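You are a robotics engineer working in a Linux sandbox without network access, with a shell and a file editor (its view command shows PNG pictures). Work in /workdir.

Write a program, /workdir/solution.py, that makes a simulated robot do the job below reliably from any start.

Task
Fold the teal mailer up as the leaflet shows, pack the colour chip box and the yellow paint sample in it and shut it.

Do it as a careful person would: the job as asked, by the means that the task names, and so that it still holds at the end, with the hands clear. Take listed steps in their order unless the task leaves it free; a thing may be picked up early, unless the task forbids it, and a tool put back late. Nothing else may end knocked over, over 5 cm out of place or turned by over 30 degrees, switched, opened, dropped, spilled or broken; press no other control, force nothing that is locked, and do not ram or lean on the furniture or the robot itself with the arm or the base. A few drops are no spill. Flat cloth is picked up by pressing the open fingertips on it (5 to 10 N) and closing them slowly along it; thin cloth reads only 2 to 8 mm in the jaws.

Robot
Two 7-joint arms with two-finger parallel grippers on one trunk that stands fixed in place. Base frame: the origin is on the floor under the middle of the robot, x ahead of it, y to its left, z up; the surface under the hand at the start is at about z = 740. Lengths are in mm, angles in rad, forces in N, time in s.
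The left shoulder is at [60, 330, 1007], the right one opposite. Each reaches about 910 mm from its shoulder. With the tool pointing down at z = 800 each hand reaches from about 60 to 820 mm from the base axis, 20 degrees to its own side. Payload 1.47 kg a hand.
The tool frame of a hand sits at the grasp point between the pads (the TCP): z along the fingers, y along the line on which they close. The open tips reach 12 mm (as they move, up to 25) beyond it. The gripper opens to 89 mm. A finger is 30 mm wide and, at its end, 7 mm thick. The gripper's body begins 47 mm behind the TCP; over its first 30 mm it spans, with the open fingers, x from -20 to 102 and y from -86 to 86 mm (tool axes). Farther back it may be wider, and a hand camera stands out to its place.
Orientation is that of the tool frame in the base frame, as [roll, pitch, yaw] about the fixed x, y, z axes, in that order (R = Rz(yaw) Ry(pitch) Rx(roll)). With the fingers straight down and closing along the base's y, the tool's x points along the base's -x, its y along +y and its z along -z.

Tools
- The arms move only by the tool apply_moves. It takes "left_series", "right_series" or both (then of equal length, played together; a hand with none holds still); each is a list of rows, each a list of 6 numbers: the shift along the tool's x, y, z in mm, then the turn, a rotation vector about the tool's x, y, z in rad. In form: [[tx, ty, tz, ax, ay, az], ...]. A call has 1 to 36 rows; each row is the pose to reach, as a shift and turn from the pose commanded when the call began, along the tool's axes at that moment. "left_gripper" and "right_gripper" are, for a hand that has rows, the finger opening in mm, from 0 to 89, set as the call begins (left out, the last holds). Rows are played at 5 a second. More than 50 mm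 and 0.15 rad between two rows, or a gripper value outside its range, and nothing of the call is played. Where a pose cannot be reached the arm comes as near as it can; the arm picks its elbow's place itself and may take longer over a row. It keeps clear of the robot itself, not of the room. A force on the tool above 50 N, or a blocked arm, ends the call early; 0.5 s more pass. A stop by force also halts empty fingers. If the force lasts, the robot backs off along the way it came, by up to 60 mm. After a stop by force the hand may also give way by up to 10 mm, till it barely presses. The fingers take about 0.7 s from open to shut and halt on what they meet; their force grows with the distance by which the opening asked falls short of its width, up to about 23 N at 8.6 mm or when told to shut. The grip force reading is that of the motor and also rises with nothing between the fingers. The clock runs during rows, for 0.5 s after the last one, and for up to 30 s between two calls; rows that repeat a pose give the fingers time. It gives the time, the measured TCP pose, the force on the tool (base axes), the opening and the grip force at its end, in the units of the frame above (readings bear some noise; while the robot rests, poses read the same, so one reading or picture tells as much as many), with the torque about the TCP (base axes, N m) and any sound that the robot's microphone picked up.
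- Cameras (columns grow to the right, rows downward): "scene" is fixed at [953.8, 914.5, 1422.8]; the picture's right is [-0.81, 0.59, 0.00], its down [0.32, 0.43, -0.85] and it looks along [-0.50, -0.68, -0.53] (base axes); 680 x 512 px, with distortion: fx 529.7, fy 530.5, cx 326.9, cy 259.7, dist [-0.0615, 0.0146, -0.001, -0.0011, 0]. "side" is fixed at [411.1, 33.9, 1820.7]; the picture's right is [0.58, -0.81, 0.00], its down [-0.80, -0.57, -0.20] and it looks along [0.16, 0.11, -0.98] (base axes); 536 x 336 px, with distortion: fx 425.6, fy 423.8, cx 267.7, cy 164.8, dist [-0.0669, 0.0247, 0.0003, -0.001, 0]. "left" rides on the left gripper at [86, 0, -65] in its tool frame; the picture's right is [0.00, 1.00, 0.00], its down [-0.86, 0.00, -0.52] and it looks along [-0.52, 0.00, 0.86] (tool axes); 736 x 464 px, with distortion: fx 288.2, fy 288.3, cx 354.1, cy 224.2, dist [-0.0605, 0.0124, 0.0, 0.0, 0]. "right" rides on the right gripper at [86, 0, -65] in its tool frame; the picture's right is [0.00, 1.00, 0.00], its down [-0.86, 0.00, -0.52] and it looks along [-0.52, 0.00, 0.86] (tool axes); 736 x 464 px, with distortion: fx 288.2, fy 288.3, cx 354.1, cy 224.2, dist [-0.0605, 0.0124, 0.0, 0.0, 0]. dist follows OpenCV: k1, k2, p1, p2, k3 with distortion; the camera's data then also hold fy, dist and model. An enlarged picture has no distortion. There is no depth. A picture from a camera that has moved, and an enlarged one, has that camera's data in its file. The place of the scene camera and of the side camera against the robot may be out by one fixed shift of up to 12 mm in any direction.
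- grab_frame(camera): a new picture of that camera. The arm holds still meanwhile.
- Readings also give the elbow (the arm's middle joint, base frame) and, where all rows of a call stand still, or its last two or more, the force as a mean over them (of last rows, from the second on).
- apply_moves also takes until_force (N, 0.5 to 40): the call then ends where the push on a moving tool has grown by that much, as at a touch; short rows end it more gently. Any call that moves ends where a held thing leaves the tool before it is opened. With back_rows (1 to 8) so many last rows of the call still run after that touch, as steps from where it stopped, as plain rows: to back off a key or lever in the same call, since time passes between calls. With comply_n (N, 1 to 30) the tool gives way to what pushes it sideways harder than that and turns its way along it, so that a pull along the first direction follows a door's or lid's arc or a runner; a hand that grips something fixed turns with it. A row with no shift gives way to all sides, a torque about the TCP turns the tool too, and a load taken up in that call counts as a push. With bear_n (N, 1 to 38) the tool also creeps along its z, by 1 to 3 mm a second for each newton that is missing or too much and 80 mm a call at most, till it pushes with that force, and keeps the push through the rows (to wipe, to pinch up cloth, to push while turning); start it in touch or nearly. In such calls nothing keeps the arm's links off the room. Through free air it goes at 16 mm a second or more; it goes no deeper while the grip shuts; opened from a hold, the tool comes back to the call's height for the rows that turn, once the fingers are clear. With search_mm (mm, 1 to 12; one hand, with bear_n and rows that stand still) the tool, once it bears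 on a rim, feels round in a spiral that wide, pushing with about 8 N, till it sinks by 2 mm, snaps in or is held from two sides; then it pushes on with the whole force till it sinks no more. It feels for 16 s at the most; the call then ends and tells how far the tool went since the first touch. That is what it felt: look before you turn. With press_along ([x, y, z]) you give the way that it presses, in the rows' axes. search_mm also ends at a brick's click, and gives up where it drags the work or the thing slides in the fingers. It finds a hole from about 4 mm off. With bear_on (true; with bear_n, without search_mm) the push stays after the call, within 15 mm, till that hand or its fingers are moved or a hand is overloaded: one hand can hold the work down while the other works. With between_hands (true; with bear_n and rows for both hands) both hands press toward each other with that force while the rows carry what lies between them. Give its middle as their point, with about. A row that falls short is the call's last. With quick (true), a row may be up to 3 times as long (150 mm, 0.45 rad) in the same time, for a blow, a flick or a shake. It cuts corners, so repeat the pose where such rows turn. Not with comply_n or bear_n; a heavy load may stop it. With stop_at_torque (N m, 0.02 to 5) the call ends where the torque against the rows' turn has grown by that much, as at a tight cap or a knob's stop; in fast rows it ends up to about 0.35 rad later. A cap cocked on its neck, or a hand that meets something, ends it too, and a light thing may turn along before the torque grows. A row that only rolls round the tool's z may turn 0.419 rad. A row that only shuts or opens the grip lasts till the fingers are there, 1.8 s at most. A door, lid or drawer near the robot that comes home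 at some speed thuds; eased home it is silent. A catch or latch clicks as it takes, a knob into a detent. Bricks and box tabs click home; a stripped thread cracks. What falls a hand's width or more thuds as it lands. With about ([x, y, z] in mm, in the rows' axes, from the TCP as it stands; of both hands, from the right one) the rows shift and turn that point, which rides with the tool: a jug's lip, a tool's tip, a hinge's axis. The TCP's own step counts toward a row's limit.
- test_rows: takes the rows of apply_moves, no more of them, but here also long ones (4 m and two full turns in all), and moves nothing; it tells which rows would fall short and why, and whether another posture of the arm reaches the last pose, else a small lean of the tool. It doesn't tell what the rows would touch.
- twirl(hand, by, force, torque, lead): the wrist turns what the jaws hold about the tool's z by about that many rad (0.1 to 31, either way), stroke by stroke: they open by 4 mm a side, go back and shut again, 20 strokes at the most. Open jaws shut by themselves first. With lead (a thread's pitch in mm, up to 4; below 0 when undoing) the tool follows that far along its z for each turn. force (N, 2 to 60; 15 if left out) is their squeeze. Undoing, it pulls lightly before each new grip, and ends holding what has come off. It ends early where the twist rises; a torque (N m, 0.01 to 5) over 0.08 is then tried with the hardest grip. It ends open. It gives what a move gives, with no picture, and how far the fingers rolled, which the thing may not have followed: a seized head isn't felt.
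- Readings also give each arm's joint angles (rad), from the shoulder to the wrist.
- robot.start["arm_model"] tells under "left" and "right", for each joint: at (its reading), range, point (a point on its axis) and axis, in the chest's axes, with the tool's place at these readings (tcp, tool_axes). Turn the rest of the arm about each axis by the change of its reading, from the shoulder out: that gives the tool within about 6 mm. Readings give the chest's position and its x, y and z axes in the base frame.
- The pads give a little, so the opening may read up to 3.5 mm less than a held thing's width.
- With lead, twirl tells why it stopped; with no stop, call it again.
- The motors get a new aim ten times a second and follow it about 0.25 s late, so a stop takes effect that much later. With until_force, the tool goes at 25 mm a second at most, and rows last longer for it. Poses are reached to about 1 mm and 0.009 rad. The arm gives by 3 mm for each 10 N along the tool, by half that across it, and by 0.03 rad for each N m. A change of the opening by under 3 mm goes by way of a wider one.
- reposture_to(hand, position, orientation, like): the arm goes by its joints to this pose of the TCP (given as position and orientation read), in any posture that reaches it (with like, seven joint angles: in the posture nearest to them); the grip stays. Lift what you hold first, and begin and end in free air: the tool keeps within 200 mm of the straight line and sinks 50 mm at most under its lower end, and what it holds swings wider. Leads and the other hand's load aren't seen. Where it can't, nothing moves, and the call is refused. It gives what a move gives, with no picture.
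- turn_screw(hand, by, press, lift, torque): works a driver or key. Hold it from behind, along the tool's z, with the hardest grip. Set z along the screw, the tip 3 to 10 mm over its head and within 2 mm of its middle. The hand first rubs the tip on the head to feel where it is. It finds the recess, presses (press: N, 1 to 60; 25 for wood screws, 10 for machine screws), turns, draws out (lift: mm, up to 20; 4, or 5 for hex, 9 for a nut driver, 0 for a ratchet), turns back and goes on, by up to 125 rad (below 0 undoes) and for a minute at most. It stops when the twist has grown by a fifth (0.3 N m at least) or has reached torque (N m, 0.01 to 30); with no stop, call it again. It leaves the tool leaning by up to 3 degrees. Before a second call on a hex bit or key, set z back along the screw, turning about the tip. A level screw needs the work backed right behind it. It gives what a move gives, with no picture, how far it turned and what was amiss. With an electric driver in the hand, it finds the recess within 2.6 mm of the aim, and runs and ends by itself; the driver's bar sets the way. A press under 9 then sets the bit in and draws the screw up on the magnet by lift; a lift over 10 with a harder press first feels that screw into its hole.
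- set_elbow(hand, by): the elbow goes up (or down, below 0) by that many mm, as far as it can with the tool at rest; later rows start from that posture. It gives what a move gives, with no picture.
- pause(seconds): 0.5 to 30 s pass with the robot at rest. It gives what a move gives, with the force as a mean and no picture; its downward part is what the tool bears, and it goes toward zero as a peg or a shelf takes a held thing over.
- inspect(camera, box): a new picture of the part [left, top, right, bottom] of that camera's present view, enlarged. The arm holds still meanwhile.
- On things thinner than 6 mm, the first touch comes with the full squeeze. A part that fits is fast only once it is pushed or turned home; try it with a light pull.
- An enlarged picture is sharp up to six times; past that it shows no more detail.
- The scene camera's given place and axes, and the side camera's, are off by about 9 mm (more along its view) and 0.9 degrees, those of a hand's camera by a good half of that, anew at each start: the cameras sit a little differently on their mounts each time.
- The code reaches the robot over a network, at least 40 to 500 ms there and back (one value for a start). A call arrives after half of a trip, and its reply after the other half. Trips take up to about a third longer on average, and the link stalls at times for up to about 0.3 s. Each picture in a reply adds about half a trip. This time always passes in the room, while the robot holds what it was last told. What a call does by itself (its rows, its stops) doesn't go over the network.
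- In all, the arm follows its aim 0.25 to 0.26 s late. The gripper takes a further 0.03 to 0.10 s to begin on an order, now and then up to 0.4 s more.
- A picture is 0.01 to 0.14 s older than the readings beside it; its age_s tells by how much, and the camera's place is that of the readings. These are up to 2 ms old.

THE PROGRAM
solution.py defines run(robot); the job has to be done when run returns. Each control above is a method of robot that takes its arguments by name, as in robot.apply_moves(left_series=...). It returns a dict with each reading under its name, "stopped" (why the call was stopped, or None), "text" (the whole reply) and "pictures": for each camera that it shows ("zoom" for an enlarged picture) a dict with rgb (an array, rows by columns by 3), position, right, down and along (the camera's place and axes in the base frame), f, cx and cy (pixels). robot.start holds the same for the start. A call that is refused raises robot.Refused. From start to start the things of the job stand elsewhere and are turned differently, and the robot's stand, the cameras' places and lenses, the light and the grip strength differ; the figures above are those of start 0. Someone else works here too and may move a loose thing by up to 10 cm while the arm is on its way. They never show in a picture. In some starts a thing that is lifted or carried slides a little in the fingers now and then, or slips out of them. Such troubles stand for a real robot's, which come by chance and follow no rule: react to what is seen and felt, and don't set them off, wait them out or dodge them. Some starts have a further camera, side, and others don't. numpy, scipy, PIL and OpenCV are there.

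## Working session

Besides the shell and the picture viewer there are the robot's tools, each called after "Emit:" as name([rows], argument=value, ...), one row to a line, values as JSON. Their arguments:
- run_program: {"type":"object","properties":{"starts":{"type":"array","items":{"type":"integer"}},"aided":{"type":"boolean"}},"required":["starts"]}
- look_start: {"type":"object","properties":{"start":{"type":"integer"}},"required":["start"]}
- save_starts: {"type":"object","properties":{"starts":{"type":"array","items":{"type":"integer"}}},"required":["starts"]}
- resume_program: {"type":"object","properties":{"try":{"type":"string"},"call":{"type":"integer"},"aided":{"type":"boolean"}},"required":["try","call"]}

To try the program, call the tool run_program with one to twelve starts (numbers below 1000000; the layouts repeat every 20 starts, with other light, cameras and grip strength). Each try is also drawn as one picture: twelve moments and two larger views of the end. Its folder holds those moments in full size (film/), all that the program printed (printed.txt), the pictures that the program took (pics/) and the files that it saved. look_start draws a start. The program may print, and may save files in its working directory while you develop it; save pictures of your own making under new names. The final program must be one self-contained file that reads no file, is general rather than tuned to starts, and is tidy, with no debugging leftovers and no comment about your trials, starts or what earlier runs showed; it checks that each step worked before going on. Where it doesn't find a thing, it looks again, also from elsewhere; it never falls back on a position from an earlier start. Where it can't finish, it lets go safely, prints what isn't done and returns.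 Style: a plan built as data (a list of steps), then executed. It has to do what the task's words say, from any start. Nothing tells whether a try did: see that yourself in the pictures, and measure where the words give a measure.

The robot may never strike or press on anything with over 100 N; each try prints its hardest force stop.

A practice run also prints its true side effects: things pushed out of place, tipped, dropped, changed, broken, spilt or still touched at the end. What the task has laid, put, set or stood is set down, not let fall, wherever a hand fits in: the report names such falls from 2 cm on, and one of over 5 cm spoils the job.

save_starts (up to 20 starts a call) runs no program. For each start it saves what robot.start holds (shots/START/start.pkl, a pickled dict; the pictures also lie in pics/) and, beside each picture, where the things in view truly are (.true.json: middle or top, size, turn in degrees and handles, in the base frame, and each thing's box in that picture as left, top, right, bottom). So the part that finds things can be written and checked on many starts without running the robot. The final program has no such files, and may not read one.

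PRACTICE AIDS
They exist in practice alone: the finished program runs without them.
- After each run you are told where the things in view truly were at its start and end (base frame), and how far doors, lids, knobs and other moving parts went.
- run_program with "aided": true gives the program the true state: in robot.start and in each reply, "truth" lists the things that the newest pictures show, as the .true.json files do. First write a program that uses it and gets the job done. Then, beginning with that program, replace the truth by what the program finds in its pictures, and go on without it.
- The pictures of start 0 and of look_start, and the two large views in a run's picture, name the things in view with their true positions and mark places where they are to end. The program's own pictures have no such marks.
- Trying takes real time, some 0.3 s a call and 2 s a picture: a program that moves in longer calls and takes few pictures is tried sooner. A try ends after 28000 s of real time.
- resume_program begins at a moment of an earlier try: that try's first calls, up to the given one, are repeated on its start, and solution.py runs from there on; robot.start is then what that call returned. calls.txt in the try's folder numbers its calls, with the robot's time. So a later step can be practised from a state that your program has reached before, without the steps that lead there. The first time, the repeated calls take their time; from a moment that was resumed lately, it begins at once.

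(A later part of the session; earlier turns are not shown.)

```bash
cd /workdir && wc -l dev/f/*.py && ls runs | tail -20
```

```text
  120 dev/f/10_base.py
  217 dev/f/20_arms.py
   76 dev/f/30_model.py
  291 dev/f/40_eyes.py
  112 dev/f/50_job.py
  661 dev/f/60_steps.py
   79 dev/f/70_plan.py
 1556 total
055_start11
056_start10
056_start11
056_start13
056_start6
056_start7
056_start8
057_start7
058_start7
059_start104
059_start105
059_start106
059_start109
059_start112
059_start114
059_start115
059_start116
059_start117
059_start118
059_start119
```

```bash
cd /workdir && cat dev/f/10_base.py dev/f/20_arms.py
```

```text
"""Folds the teal mailer, packs the two colour samples in it and shuts it.

The job is the list PLAN at the end of this file. Each step has an action and a check. An action
begins and ends with both hands standing by, from where their cameras measure the mailer's place
and the angles of its creases; the check reads these, and the action is repeated if it fails.

Lengths are in mm, forces in N, angles in degrees. Poses are 4 x 4 matrices in the base frame.
The mailer's frame lies on the table under the middle of its floor: Y points to the lid, X along
the front wall. A "side" is +1 for the left hand and the mailer's +X end, -1 for the others.
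"""
import re
from collections import defaultdict, namedtuple
from contextlib import suppress
from functools import partial

import cv2
import numpy as np
from scipy.ndimage import map_coordinates
from scipy.spatial import ConvexHull
from scipy.spatial.transform import Rotation

LEFT, RIGHT = 1, -1
SIDES = (LEFT, RIGHT)
HAND = {LEFT: "left", RIGHT: "right"}
SHOULDER = {side: np.array([60.0, side * 330.0, 1007.0]) for side in SIDES}
DOWN = (0, 0, -1)
TABLE_Z = 740.0


class Trouble(Exception):
    """An action cannot go on as planned."""


def require(condition, message):
    if not condition:
        raise Trouble(message)


# ------------------------------------------------------------------------------------ geometry

def vec(*values):
    return np.array(values, float)


def unit(v):
    return np.asarray(v, float) / np.linalg.norm(v)


def cos_sin(angle):
    return np.cos(np.radians(angle)), np.sin(np.radians(angle))


def heading(v):
    return np.degrees(np.arctan2(v[1], v[0]))


def wrapped(angle, period=360):
    return (angle + period / 2) % period - period / 2


def pose(rotation, position):
    matrix = np.eye(4)
    matrix[:3, :3], matrix[:3, 3] = rotation, position
    return matrix


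def inverse(p):
    return pose(p[:3, :3].T, -p[:3, :3].T @ p[:3, 3])


def transform(p, points):
    return np.asarray(points, float) @ p[:3, :3].T + p[:3, 3]


def turned(axis, angle, about=(0, 0, 0)):
    """The motion that turns by an angle round an axis through a point."""
    rotation = Rotation.from_rotvec(np.asarray(axis, float) * np.radians(angle)).as_matrix()
    return pose(rotation, about - rotation @ about)


def shifted(p, by):
    return pose(p[:3, :3], p[:3, 3] + by)


def raised(p, by):
    return shifted(p, (0, 0, by))


def backed(p, by):
    """A tool pose drawn back along its fingers."""
    return shifted(p, -by * p[:3, 2])


def lying(x, y, yaw, z=TABLE_Z):
    return shifted(turned((0, 0, 1), yaw), (x, y, z))


def yaw_of(p):
    return heading(p[:3, 0])


def axes(z, x):
    """The rotation with this z axis whose x axis is nearest to the given one."""
    z = unit(z)
    x = unit(np.asarray(x, float) - z * np.dot(x, z))
    return np.c_[x, np.cross(z, x), z]


def turn_between(a, b):
    return Rotation.from_matrix(a[:3, :3].T @ b[:3, :3]).as_rotvec()


def gap(a, b):
    """Distance and angle (in rad) between two poses."""
    return np.linalg.norm(a[:3, 3] - b[:3, 3]), np.linalg.norm(turn_between(a, b))


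def blend(a, b, share):
    rotation = a[:3, :3] @ Rotation.from_rotvec(turn_between(a, b) * share).as_matrix()
    return pose(rotation, a[:3, 3] + (b[:3, 3] - a[:3, 3]) * share)


# ---------------------------------------------------------------------------------------- arms

PAD = 15.0          # half the width of a finger pad
WRIST = 270.0       # distance of the wrist behind the TCP
REACH = 700.0       # how far from its shoulder, seen from above, a wrist works well
MAX_ROWS = 36


def finger_length(width):
    """How far the finger ends lie beyond the TCP at this opening."""
    return np.sqrt(55.0 ** 2 - (max(width, 0) / 2 - 9) ** 2) - 30


def tool_pose(tip, along, camera, width=0, offset=(0, 0)):
    """The pose that puts the finger ends (or a point beside them, in tool x and y) at a place."""
    rotation = axes(along, camera)
    return pose(rotation, tip - rotation @ vec(*offset, finger_length(width)))


def to_wrist(side, tool):
    return (transform(tool, (0, 0, -WRIST)) - SHOULDER[side])[:2]


def stretch(side, tool):
    return np.linalg.norm(to_wrist(side, tool))


def lifted(side, tool, height):
    """A tool pose raised to a height, and drawn toward the shoulder if the arm needs that."""
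    if tool[2, 3] >= height:
        return tool
    tool = raised(tool, height - tool[2, 3])
    above_shoulder = transform(tool, (0, 0, -WRIST))[2] - SHOULDER[side][2]
    excess = max(0, stretch(side, tool) - np.sqrt(REACH ** 2 - above_shoulder ** 2))
    return shifted(tool, (*-excess * unit(to_wrist(side, tool)), 0))


def tilt_and_spin(side, tool, roll=0):
    """Splits an orientation into a tilt from straight down and the heading of the camera.

    The heading is counted from the arm's own direction and the last joint's roll, so that a
    change from one heading to another never takes that joint past its end.
    """
    along = tool[:3, 2]
    axis = np.cross(DOWN, along)
    size = np.linalg.norm(axis)
    tilt = axis * np.arctan2(size, -along[2]) / max(size, 1e-9)
    expected = heading(to_wrist(side, tool)) - np.degrees(roll)
    camera = heading(Rotation.from_rotvec(-tilt).apply(tool[:3, 0]))
    return tilt, expected + wrapped(camera - expected)


def flight(side, start, roll, goal, height):
    """Waypoints that rise to a height, swing the hand round and come down on the goal."""
    a, b = lifted(side, start, height), lifted(side, goal, height)
    (tilt_a, spin_a), (tilt_b, spin_b) = tilt_and_spin(side, a, roll / 2), tilt_and_spin(side, b)
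    turn = np.radians(abs(spin_b - spin_a)) + np.linalg.norm(tilt_b - tilt_a)
    count = int(max(turn / 0.135, gap(a, b)[0] / 44)) + 1
    way = [a]
    for share in np.arange(1, count + 1) / count:
        upright = axes(DOWN, (*cos_sin(spin_a + (spin_b - spin_a) * share), 0))
        tilt = Rotation.from_rotvec(tilt_a + (tilt_b - tilt_a) * share).as_matrix()
        way.append(pose(tilt @ upright, a[:3, 3] + (b[:3, 3] - a[:3, 3]) * share))
    return way + [goal]


def in_rows(ways, step, turn):
    """Cuts the hands' waypoints into equally many rows, none longer than a step or a turn."""
    legs = max(2, *(len(way) for way in ways.values()))
    ways = {side: way + way[-1:] * (legs - len(way)) for side, way in ways.items()}
    rows = {side: [] for side in ways}
    for leg in range(1, legs):
        gaps = np.array([gap(way[leg - 1], way[leg]) for way in ways.values()])
        count = max(1, int(np.ceil((gaps / (step, turn)).max() - 1e-6)))
        for side, way in ways.items():
            rows[side] += [blend(way[leg - 1], way[leg], (k + 1) / count) for k in range(count)]
    return rows


class Arms:
    """Moves the hands through poses given in the base frame and keeps the latest readings."""

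    def __init__(self, robot):
        self.robot = robot
        self.reading = None
        self.at = {}                # measured tool poses
        self.holding = set()        # the hands that have something between their fingers
        self.clicks = 0
        self.note(robot.start)
        self.aim = dict(self.at)    # commanded tool poses

    def note(self, reply):
        self.clicks += bool(re.search(r"heard.*click", reply.get("text", "")))
        if "left_position" in reply:
            self.reading = reply
            for side, hand in HAND.items():
                rotation = Rotation.from_euler("xyz", reply[hand + "_orientation"]).as_matrix()
                self.at[side] = pose(rotation, reply[hand + "_position"])
        return reply

    def call(self, control, **arguments):
        try:
            return self.note(getattr(self.robot, control)(**arguments))
        except self.robot.Refused as refusal:
            raise Trouble(f"{control} was refused: {refusal}") from refusal

    def width(self, side):
        return self.reading[HAND[side] + "_gripper_width"]

    def joints(self, side):
        return self.reading[HAND[side] + "_joint angles"]

    def roll(self, side):
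        """The last joint's angle; the left arm is a mirror image of the right one."""
        return -side * self.joints(side)[6]

    def force(self, side):
        return np.array(self.reading.get(HAND[side] + "_mean force", self.reading[HAND[side] + "_force"]))

    def tip(self, side, offset=(0, 0)):
        return transform(self.at[side], (*offset, finger_length(self.width(side))))

    def move(self, ways, grips=None, step=45, turn=0.14, dwell=0, **options):
        """Takes the hands through their waypoints together; tells whether a touch ended it."""
        grips = grips or {}
        ways = {side: [self.aim[side]] + list(ways.get(side, [])) for side in {*ways, *grips}}
        rows = {side: way + way[-1:] * dwell for side, way in in_rows(ways, step, turn).items()}
        openings = {HAND[side] + "_gripper": float(width) for side, width in grips.items()}
        while any(rows.values()):
            series = {HAND[side] + "_series": [self.row(side, p) for p in way[:MAX_ROWS]]
                      for side, way in rows.items()}
            reply = self.call("apply_moves", **series, **openings, **options)
            stopped = reply["stopped"] or ("out of reach" if "out of reach" in reply["text"] else None)
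            if not stopped:
                self.aim.update({side: way[:MAX_ROWS][-1] for side, way in rows.items()})
                rows, openings = {side: way[MAX_ROWS:] for side, way in rows.items()}, {}
                continue
            self.aim.update({side: self.at[side] for side in rows})
            if "left the tool" not in stopped:
                require("until_force" in options and reply["stopped"], stopped)
                return True
            require(self.holding.isdisjoint(rows), "it slipped out of the fingers")
            # The fingers only came off the card that they pressed on: play the remaining rows.
            played = int(re.search(r"\d+|$", stopped).group() or 1)
            rows = in_rows({side: [self.aim[side]] + (way[played:] or way[-1:])
                            for side, way in rows.items()}, step, turn)
        return False

    def row(self, side, goal):
        change = inverse(self.aim[side]) @ goal
        return [*change[:3, 3].tolist(), *turn_between(np.eye(4), change).tolist()]

    def go(self, side, *way, grip=None, **options):
        return self.move({side: way}, None if grip is None else {side: grip}, **options)

    def take(self, side, what, width, *way):
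        """Shuts the fingers on something of a known width."""
        self.go(side, *way, grip=0, dwell=4)
        self.holding.add(side)
        self.feel(side, what, width)

    def feel(self, side, what, width):
        require(abs(self.width(side) - width) < 1.7 + width / 12, f"the {what} is not square between the fingers")

    def let_go(self, side, width):
        self.holding.discard(side)
        self.go(side, grip=min(width, 89), dwell=2)

    def fly(self, goals, grips=None, height=0):
        """Goes through free air to the goals, with the elbows up and so away from the walls."""
        ways = {side: flight(side, self.aim[side], self.roll(side), goal, height)
                for side, goal in goals.items()}
        while any(ways.values()):
            self.move({side: way[:9] for side, way in ways.items() if way}, grips, step=49, turn=0.149)
            for side in [side for side in ways if ways[side]]:
                self.raise_elbow(side)
                self.correct_aim(side)
            ways, grips = {side: way[9:] for side, way in ways.items()}, None

    def correct_aim(self, side):
        """Rows are relative, so errors add up; a small one may be mere play in the joints."""
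        small = np.less(gap(self.aim[side], self.at[side]), (4, 0.02)).all()
        self.aim[side] = blend(self.aim[side], self.at[side], 0.35 if small else 1)

    def fly_to(self, side, goal, grip=None, height=0):
        self.fly({side: goal}, None if grip is None else {side: grip}, height)

    def reposture(self, side, goal):
        """Goes by the joints to a goal high in the air, into the posture with the elbow on top."""
        outward = np.radians(heading(to_wrist(side, goal)))
        roll = outward - np.radians(tilt_and_spin(side, goal)[1])
        reply = self.call("reposture_to", hand=HAND[side], position=goal[:3, 3].tolist(),
                          orientation=Rotation.from_matrix(goal[:3, :3]).as_euler("xyz").tolist(),
                          like=[float(-side * outward), 0.2, 0.0, 2.0, 0.0, 1.0, float(-side * roll)])
        self.aim[side] = self.at[side]
        require(not reply["stopped"], reply["stopped"])

    def raise_elbow(self, side):
        outward = unit(to_wrist(side, self.at[side]))
        elbow = self.reading[HAND[side] + "_elbow"] - SHOULDER[side]
        if abs(outward[0] * elbow[1] - outward[1] * elbow[0]) > 70:
            self.call("set_elbow", hand=HAND[side], by=150)

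    def touch(self, side, goal, force=2.0):
        """Creeps toward the goal; tells whether the hand met something on the way."""
        return self.go(side, goal, step=2, until_force=force)

    def hold_down(self, side, goal, force):
        """Touches what lies at the goal and keeps pressing on it until the hand is moved."""
        require(self.touch(side, raised(goal, -6)), "there is nothing under the holding hand")
        # A pressing arm drifts away from its shoulder, so it presses a little toward it.
        along = vec(*-0.45 * unit((goal[:3, 3] - SHOULDER[side])[:2]), -1)
        press = self.aim[side][:3, :3].T @ unit(along)
        self.go(side, dwell=5, bear_n=force, bear_on=True, press_along=press.tolist())
        self.aim[side] = self.at[side]
```

```bash
cd /workdir && cat dev/f/30_model.py dev/f/50_job.py dev/f/70_plan.py
```

```text
# ------------------------------------------------------------------------- the mailer and goods

BOARD = 3.0         # thickness of the card
WALL_Y = 51.5       # creases of the front and back wall
SIDE_X = 83.0       # creases of the side walls
FRONT_WALL = 57.8   # from its crease to its edge
HEIGHT = 58.5       # of a wall, from crease to crease
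LID = 99.0          # length of the lid, from its hinge to the tuck flap
MIDDLE = vec(0, 40, 0)      # centre of the smallest circle round the flat blank

EARS = ("front ear", "back ear")
SIDE_WALL = ("outer wall", "wall top", "inner wall")

Panel = namedtuple("Panel", "parent hinge axis outline")


def mirrored(half):
    return half + [(-x, y) for x, y in reversed(half)]


def named(part, side):
    return f"{HAND[side]} {part}"


def blank_panels():
    """The panels of the flat blank; each folds up about its hinge by a positive angle."""
    notch = [(10.5 * c, -109.3 + 10.5 * s) for c, s in map(cos_sin, (0, 30, 60, 85))]
    corner = [(47 + 20 * c, 241.5 + 20 * s) for c, s in map(cos_sin, (0, 22, 45, 68, 90))]
    wing = [(71.7, 112), (80, 115), (89, 119.5), (98, 126), (107, 135.5), (121.3, 155.5), (121.3, 185), (71.7, 202)]
    ear = [(79.7, 54.5), (123, 54.5), (126, 57.5), (126, 92), (102.5, 106), (79.7, 107)]
    panels = {
        "floor": Panel(None, (0, 0), (1, 0), mirrored([(83, -51.5), (83, 51.5)])),
        "front wall": Panel("floor", (0, -51.5), (-1, 0), mirrored([(79.7, -51.5), (79.7, -109.3)] + notch)),
        "back wall": Panel("floor", (0, 51.5), (1, 0), mirrored([(79.7, 51.5), (79.7, 110)])),
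        "lid": Panel("back wall", (0, 110), (1, 0), mirrored([(71.7, 110), (71.7, 209)])),
        "tuck flap": Panel("lid", (0, 209), (1, 0), mirrored([(67, 209)] + corner)),
    }
    for side in SIDES:
        for part, parent, outline in (
                ("front ear", "front wall", [(x, -y) for x, y in ear]),
                ("back ear", "back wall", ear),
                ("outer wall", "floor", [(83, -52.5), (141.5, -52.5), (141.5, 52.5), (83, 52.5)]),
                ("wall top", named("outer wall", side), [(141.5, -48), (148.5, -48), (148.5, 48), (141.5, 48)]),
                ("inner wall", named("wall top", side), [(148.5, -48), (205, -45), (205, 45), (148.5, 48)]),
                ("wing", "lid", wing)):
            outline = [(side * x, y) for x, y in outline]
            panels[named(part, side)] = Panel(parent, (outline[0][0], 0), (0, -side), outline)
    return panels


PANELS = blank_panels()
CREASES = list(PANELS)[1:]     # each is named after the panel that it carries


def panel_poses(angles):
    """Where each panel is in the mailer's frame when the creases stand at these angles."""
    poses = {}
    for name, panel in PANELS.items():
        fold = turned((*panel.axis, 0), angles[name], vec(*panel.hinge, BOARD / 2))
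        poses[name] = poses[panel.parent] @ fold if panel.parent else fold
    return poses


def distance_from_blank(point):
    """How far a point of the mailer's frame lies outside the flat blank."""
    where = (float(point[0]), float(point[1]))
    return min(-cv2.pointPolygonTest(np.float32(panel.outline), where, True) for panel in PANELS.values())


# It is gripped at the height grip_z and set down in the mailer at set_x.
Good = namedtuple("Good", "name colour length width height grip_z set_x")
SAMPLE = Good("yellow paint sample", "yellow", 76, 40, 20, 5.5, 20)
CHIP_BOX = Good("colour chip box", "blue", 70, 45, 17, 8.0, -22)
GOODS = (SAMPLE, CHIP_BOX)


# -------------------------------------------------------------------------------------- the job

# The mailer is folded with its lid toward the robot, where the lid reaches over the table's edge.
WORKPLACE = lying(540, 40, 90)
TURNING_PLACE = vec(470, 40)
OVERHEAD = {side: pose(axes((0, -0.2 * side, -1), (0, side, 0)), (560, 40 + 180 * side, 980)) for side in SIDES}


class Job:
    """What is known of the mailer and the goods, and tool poses relative to the mailer."""

    def __init__(self, robot):
        self.arms = Arms(robot)
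        self.eyes = Eyes(self.arms, robot.start["pictures"])
        self.mailer = None                          # its pose
        self.angles = dict.fromkeys(PANELS, 0.0)    # of its creases
        self.goods = dict.fromkeys(GOODS)           # their poses, where known

    def local(self, point):
        return transform(inverse(self.mailer), point)

    def tool(self, tip, along, camera, width=0, offset=(0, 0)):
        return self.mailer @ tool_pose(tip, along, camera, width, offset)

    def sidelong(self, side, x, y, z, lean, width=0, offset=(0, 0)):
        """The hand comes from its own end of the mailer, with the camera toward the front."""
        c, s = cos_sin(lean)
        return self.tool((side * x, y, z), (-side * s, 0, -c), (0, -1, 0), width, offset)

    def moved(self, tool, motion):
        """A tool pose after a motion given in the mailer's frame."""
        return self.mailer @ motion @ inverse(self.mailer) @ tool

    def is_rolled(self, side):
        """A side wall stays upright only once its tab has caught."""
        return self.angles[named("outer wall", side)] > 80

    def is_packed(self, good):
        place = self.goods[good]
        return (place is not None and all(map(self.is_rolled, SIDES))
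                and (np.abs(self.local(place[:3, 3])[:2]) < (70, 42)).all())

    def stand_by(self, *sides, height=0):
        """Takes hands to where they are clear of the mailer and their cameras see it."""
        ahead = 0 if self.mailer is None else np.clip(transform(self.mailer, MIDDLE)[0] - 560, 0, 60)
        place = shifted(WORKPLACE, (ahead, 0, 0))
        goals = {side: place @ tool_pose((side * 190, -20, 150), (-side, 0.35, -1), (0, -1, 0)) for side in sides}
        for side in sides:
            if self.arms.joints(side)[5] < 0:
                self.unwind(side)
        self.arms.fly(goals, dict.fromkeys(sides, 0), height)

    def unwind(self, side):
        """Brings an arm into its usual posture, high beside the work."""
        with suppress(Trouble):
            self.arms.go(side, lifted(side, self.arms.aim[side], 1020))
        self.arms.reposture(side, pose(axes(DOWN, (1, 0, 0)), (480, 40 + side * 280, 1040)))

    def survey(self, creases):
        """Measures the mailer and looks for the goods; the named creases may have changed much."""
        views = [self.eyes.look(side) for side in SIDES]
        try:
            self.mailer, self.angles = self.eyes.measure_mailer(views, self.mailer, self.angles, creases)
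        except Trouble:
            self.arms.fly(OVERHEAD, height=980)
            views += [self.eyes.look(side) for side in SIDES]
            self.stand_by(*SIDES, height=980)
            self.mailer, self.angles = self.eyes.measure_mailer(views, self.mailer, self.angles, CREASES)
        for side in filter(self.is_rolled, SIDES):
            self.angles.update({named(part, side): 90 for part in (*EARS, *SIDE_WALL)})
        self.spot_goods(views + self.eyes.fixed_views())

    def spot_goods(self, views):
        for good, believed in self.goods.items():
            seen = self.eyes.find_good(good, views, self.mailer if believed is None else believed)
            self.goods[good] = believed if seen is None else seen

    def confirm(self, side):
        """Checks with one hand's camera that the mailer is where the hands take it to be."""
        seen, share = self.eyes.track_mailer([self.eyes.look(side)], self.mailer, self.angles)
        require(share > 0.15 and np.less(gap(seen, self.mailer), (12, 0.12)).all(), "the mailer has moved")

    def put_aside(self, side):
        """Sets a good that is still in the hand down on the table, beside the mailer."""
        arms = self.arms
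        x, y, z = self.local(arms.tip(side))
        if abs(x) < 150 and abs(y) < 100 and all(map(self.is_rolled, SIDES)):
            above = raised(arms.aim[side], 90 - z)
            arms.go(side, above, shifted(above, self.mailer[:3, :3] @ (side * 190 - x, -10 - y, 0)), step=20)
        arms.touch(side, raised(arms.aim[side], TABLE_Z - arms.tip(side)[2]), 3)

    def clear_hands(self):
        """Lets go of whatever is held and takes the hands out of the way."""
        arms = self.arms
        for side in SIDES:
            with suppress(Trouble):
                if side in arms.holding and arms.width(side) > 12:
                    self.put_aside(side)
        for side in SIDES:
            with suppress(Trouble):
                arms.let_go(side, arms.width(side) + 12 * (side in arms.holding))
                if arms.tip(side)[2] < TABLE_Z + 230:
                    above = raised(arms.aim[side], 12)
                    arms.go(side, above, backed(above, 60), step=20)
        for side in sorted(SIDES, key=lambda hand: -arms.tip(hand)[2]):
            try:
                self.stand_by(side, height=1000)
            except Trouble:
                self.unwind(side)
                self.stand_by(side, height=1000)


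# ------------------------------------------------------------------------------------- the plan

# An action is repeated until its check holds. "creases" are those that the action changes, and
# "needs" are the steps whose checks have to hold, or be made to hold again, before each try.
Step = namedtuple("Step", "goal action check creases needs", defaults=((), ()))
TRIES = 4


def crease_step(goal, action, least, creases, needs=()):
    return Step(goal, action, lambda job: all(job.angles[crease] >= least for crease in creases), creases, needs)


FIND = Step("find the mailer and the goods", look_around, lambda job: job.eyes.calibrated)
MAKE_ROOM = Step("move the goods out of the way", make_room, lambda job: not goods_in_the_way(job))
BRING_NEAR = Step("bring the front wall within reach", push_nearer, lambda job: not push_needed(job.mailer))
FRONT = crease_step("fold up the front wall", fold_front_wall, 74, ["front wall"], [MAKE_ROOM, BRING_NEAR])
PLACE = Step("slide the mailer to the workplace", slide_to_workplace, at_workplace)
BACK = crease_step("fold up the back wall", fold_back_wall, 76, ["back wall"], [MAKE_ROOM, PLACE])
EAR_STEPS = {side: crease_step(f"fold in the {HAND[side]} ears", partial(fold_ears, side=side), 72,
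                               [named(ear, side) for ear in EARS], [MAKE_ROOM]) for side in SIDES}
SIDE_STEPS = {side: Step(f"roll in the {HAND[side]} side wall", partial(roll_side_wall, side=side),
                         partial(Job.is_rolled, side=side), [named(part, side) for part in SIDE_WALL],
                         [MAKE_ROOM, EAR_STEPS[side]]) for side in SIDES}
PACK_SAMPLE = Step(f"pack the {SAMPLE.name}", partial(pack, good=SAMPLE), partial(Job.is_packed, good=SAMPLE),
                   (), [PLACE])
PUSH_ASIDE = Step("make room beside it", push_sample_aside,
                  lambda job: job.is_packed(SAMPLE) and job.local(job.goods[SAMPLE][:3, 3])[0] > 33, (), [PACK_SAMPLE])
PACK_CHIP_BOX = Step(f"pack the {CHIP_BOX.name}", partial(pack, good=CHIP_BOX),
                     partial(Job.is_packed, good=CHIP_BOX), (), [PLACE, PUSH_ASIDE])
WING_STEPS = [crease_step(f"fold the lid's {HAND[side]} wing", partial(fold_wing, side=side), 81,
                          [named("wing", side)], [PLACE]) for side in SIDES]
TUCK = crease_step("fold the tuck flap", fold_tuck, 40, ["tuck flap"], [PLACE])
REOPEN = Step("stand the lid up again", reopen_lid, lambda job: not 25 < lid_opening(job) < 65, ["lid", "tuck flap"])
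SHUT = Step("shut the lid", shut_lid, lambda job: lid_opening(job) < 9, ["lid", "tuck flap"],
            [REOPEN, PLACE, *WING_STEPS, TUCK])

PLAN = [FIND, MAKE_ROOM, BRING_NEAR, FRONT, BACK, EAR_STEPS[RIGHT], EAR_STEPS[LEFT], SIDE_STEPS[LEFT],
        SIDE_STEPS[RIGHT], PACK_SAMPLE, PUSH_ASIDE, PACK_CHIP_BOX, *WING_STEPS, TUCK, SHUT]


def take_stock(job, step):
    """Looks at the mailer and the goods after an action, and after a failed one at what it needs."""
    if job.eyes.calibrated:
        job.survey(step.creases)
        needed = [crease for need in step.needs for crease in need.creases]
        if needed and not step.check(job):
            job.survey(needed)


def carry_out(job, step):
    """Tries a step until its check holds; tells whether it does."""
    for _ in range(TRIES):
        if step.check(job):
            return True
        if not all(carry_out(job, need) for need in step.needs):
            return False
        try:
            step.action(job)
        except Trouble as trouble:
            print(f"Trying to {step.goal}: {trouble}.")
            job.clear_hands()
        take_stock(job, step)
    return step.check(job)


def run(robot):
    job = Job(robot)
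    for index, step in enumerate(PLAN):
        try:
            done = carry_out(job, step)
        except Trouble as trouble:
            print(f"Giving up: {trouble}.")
            done = False
        if not done:
            print("Not done: " + "; ".join(later.goal for later in PLAN[index:]) + ".")
            return
    print("The mailer is folded, packed and shut.")
```

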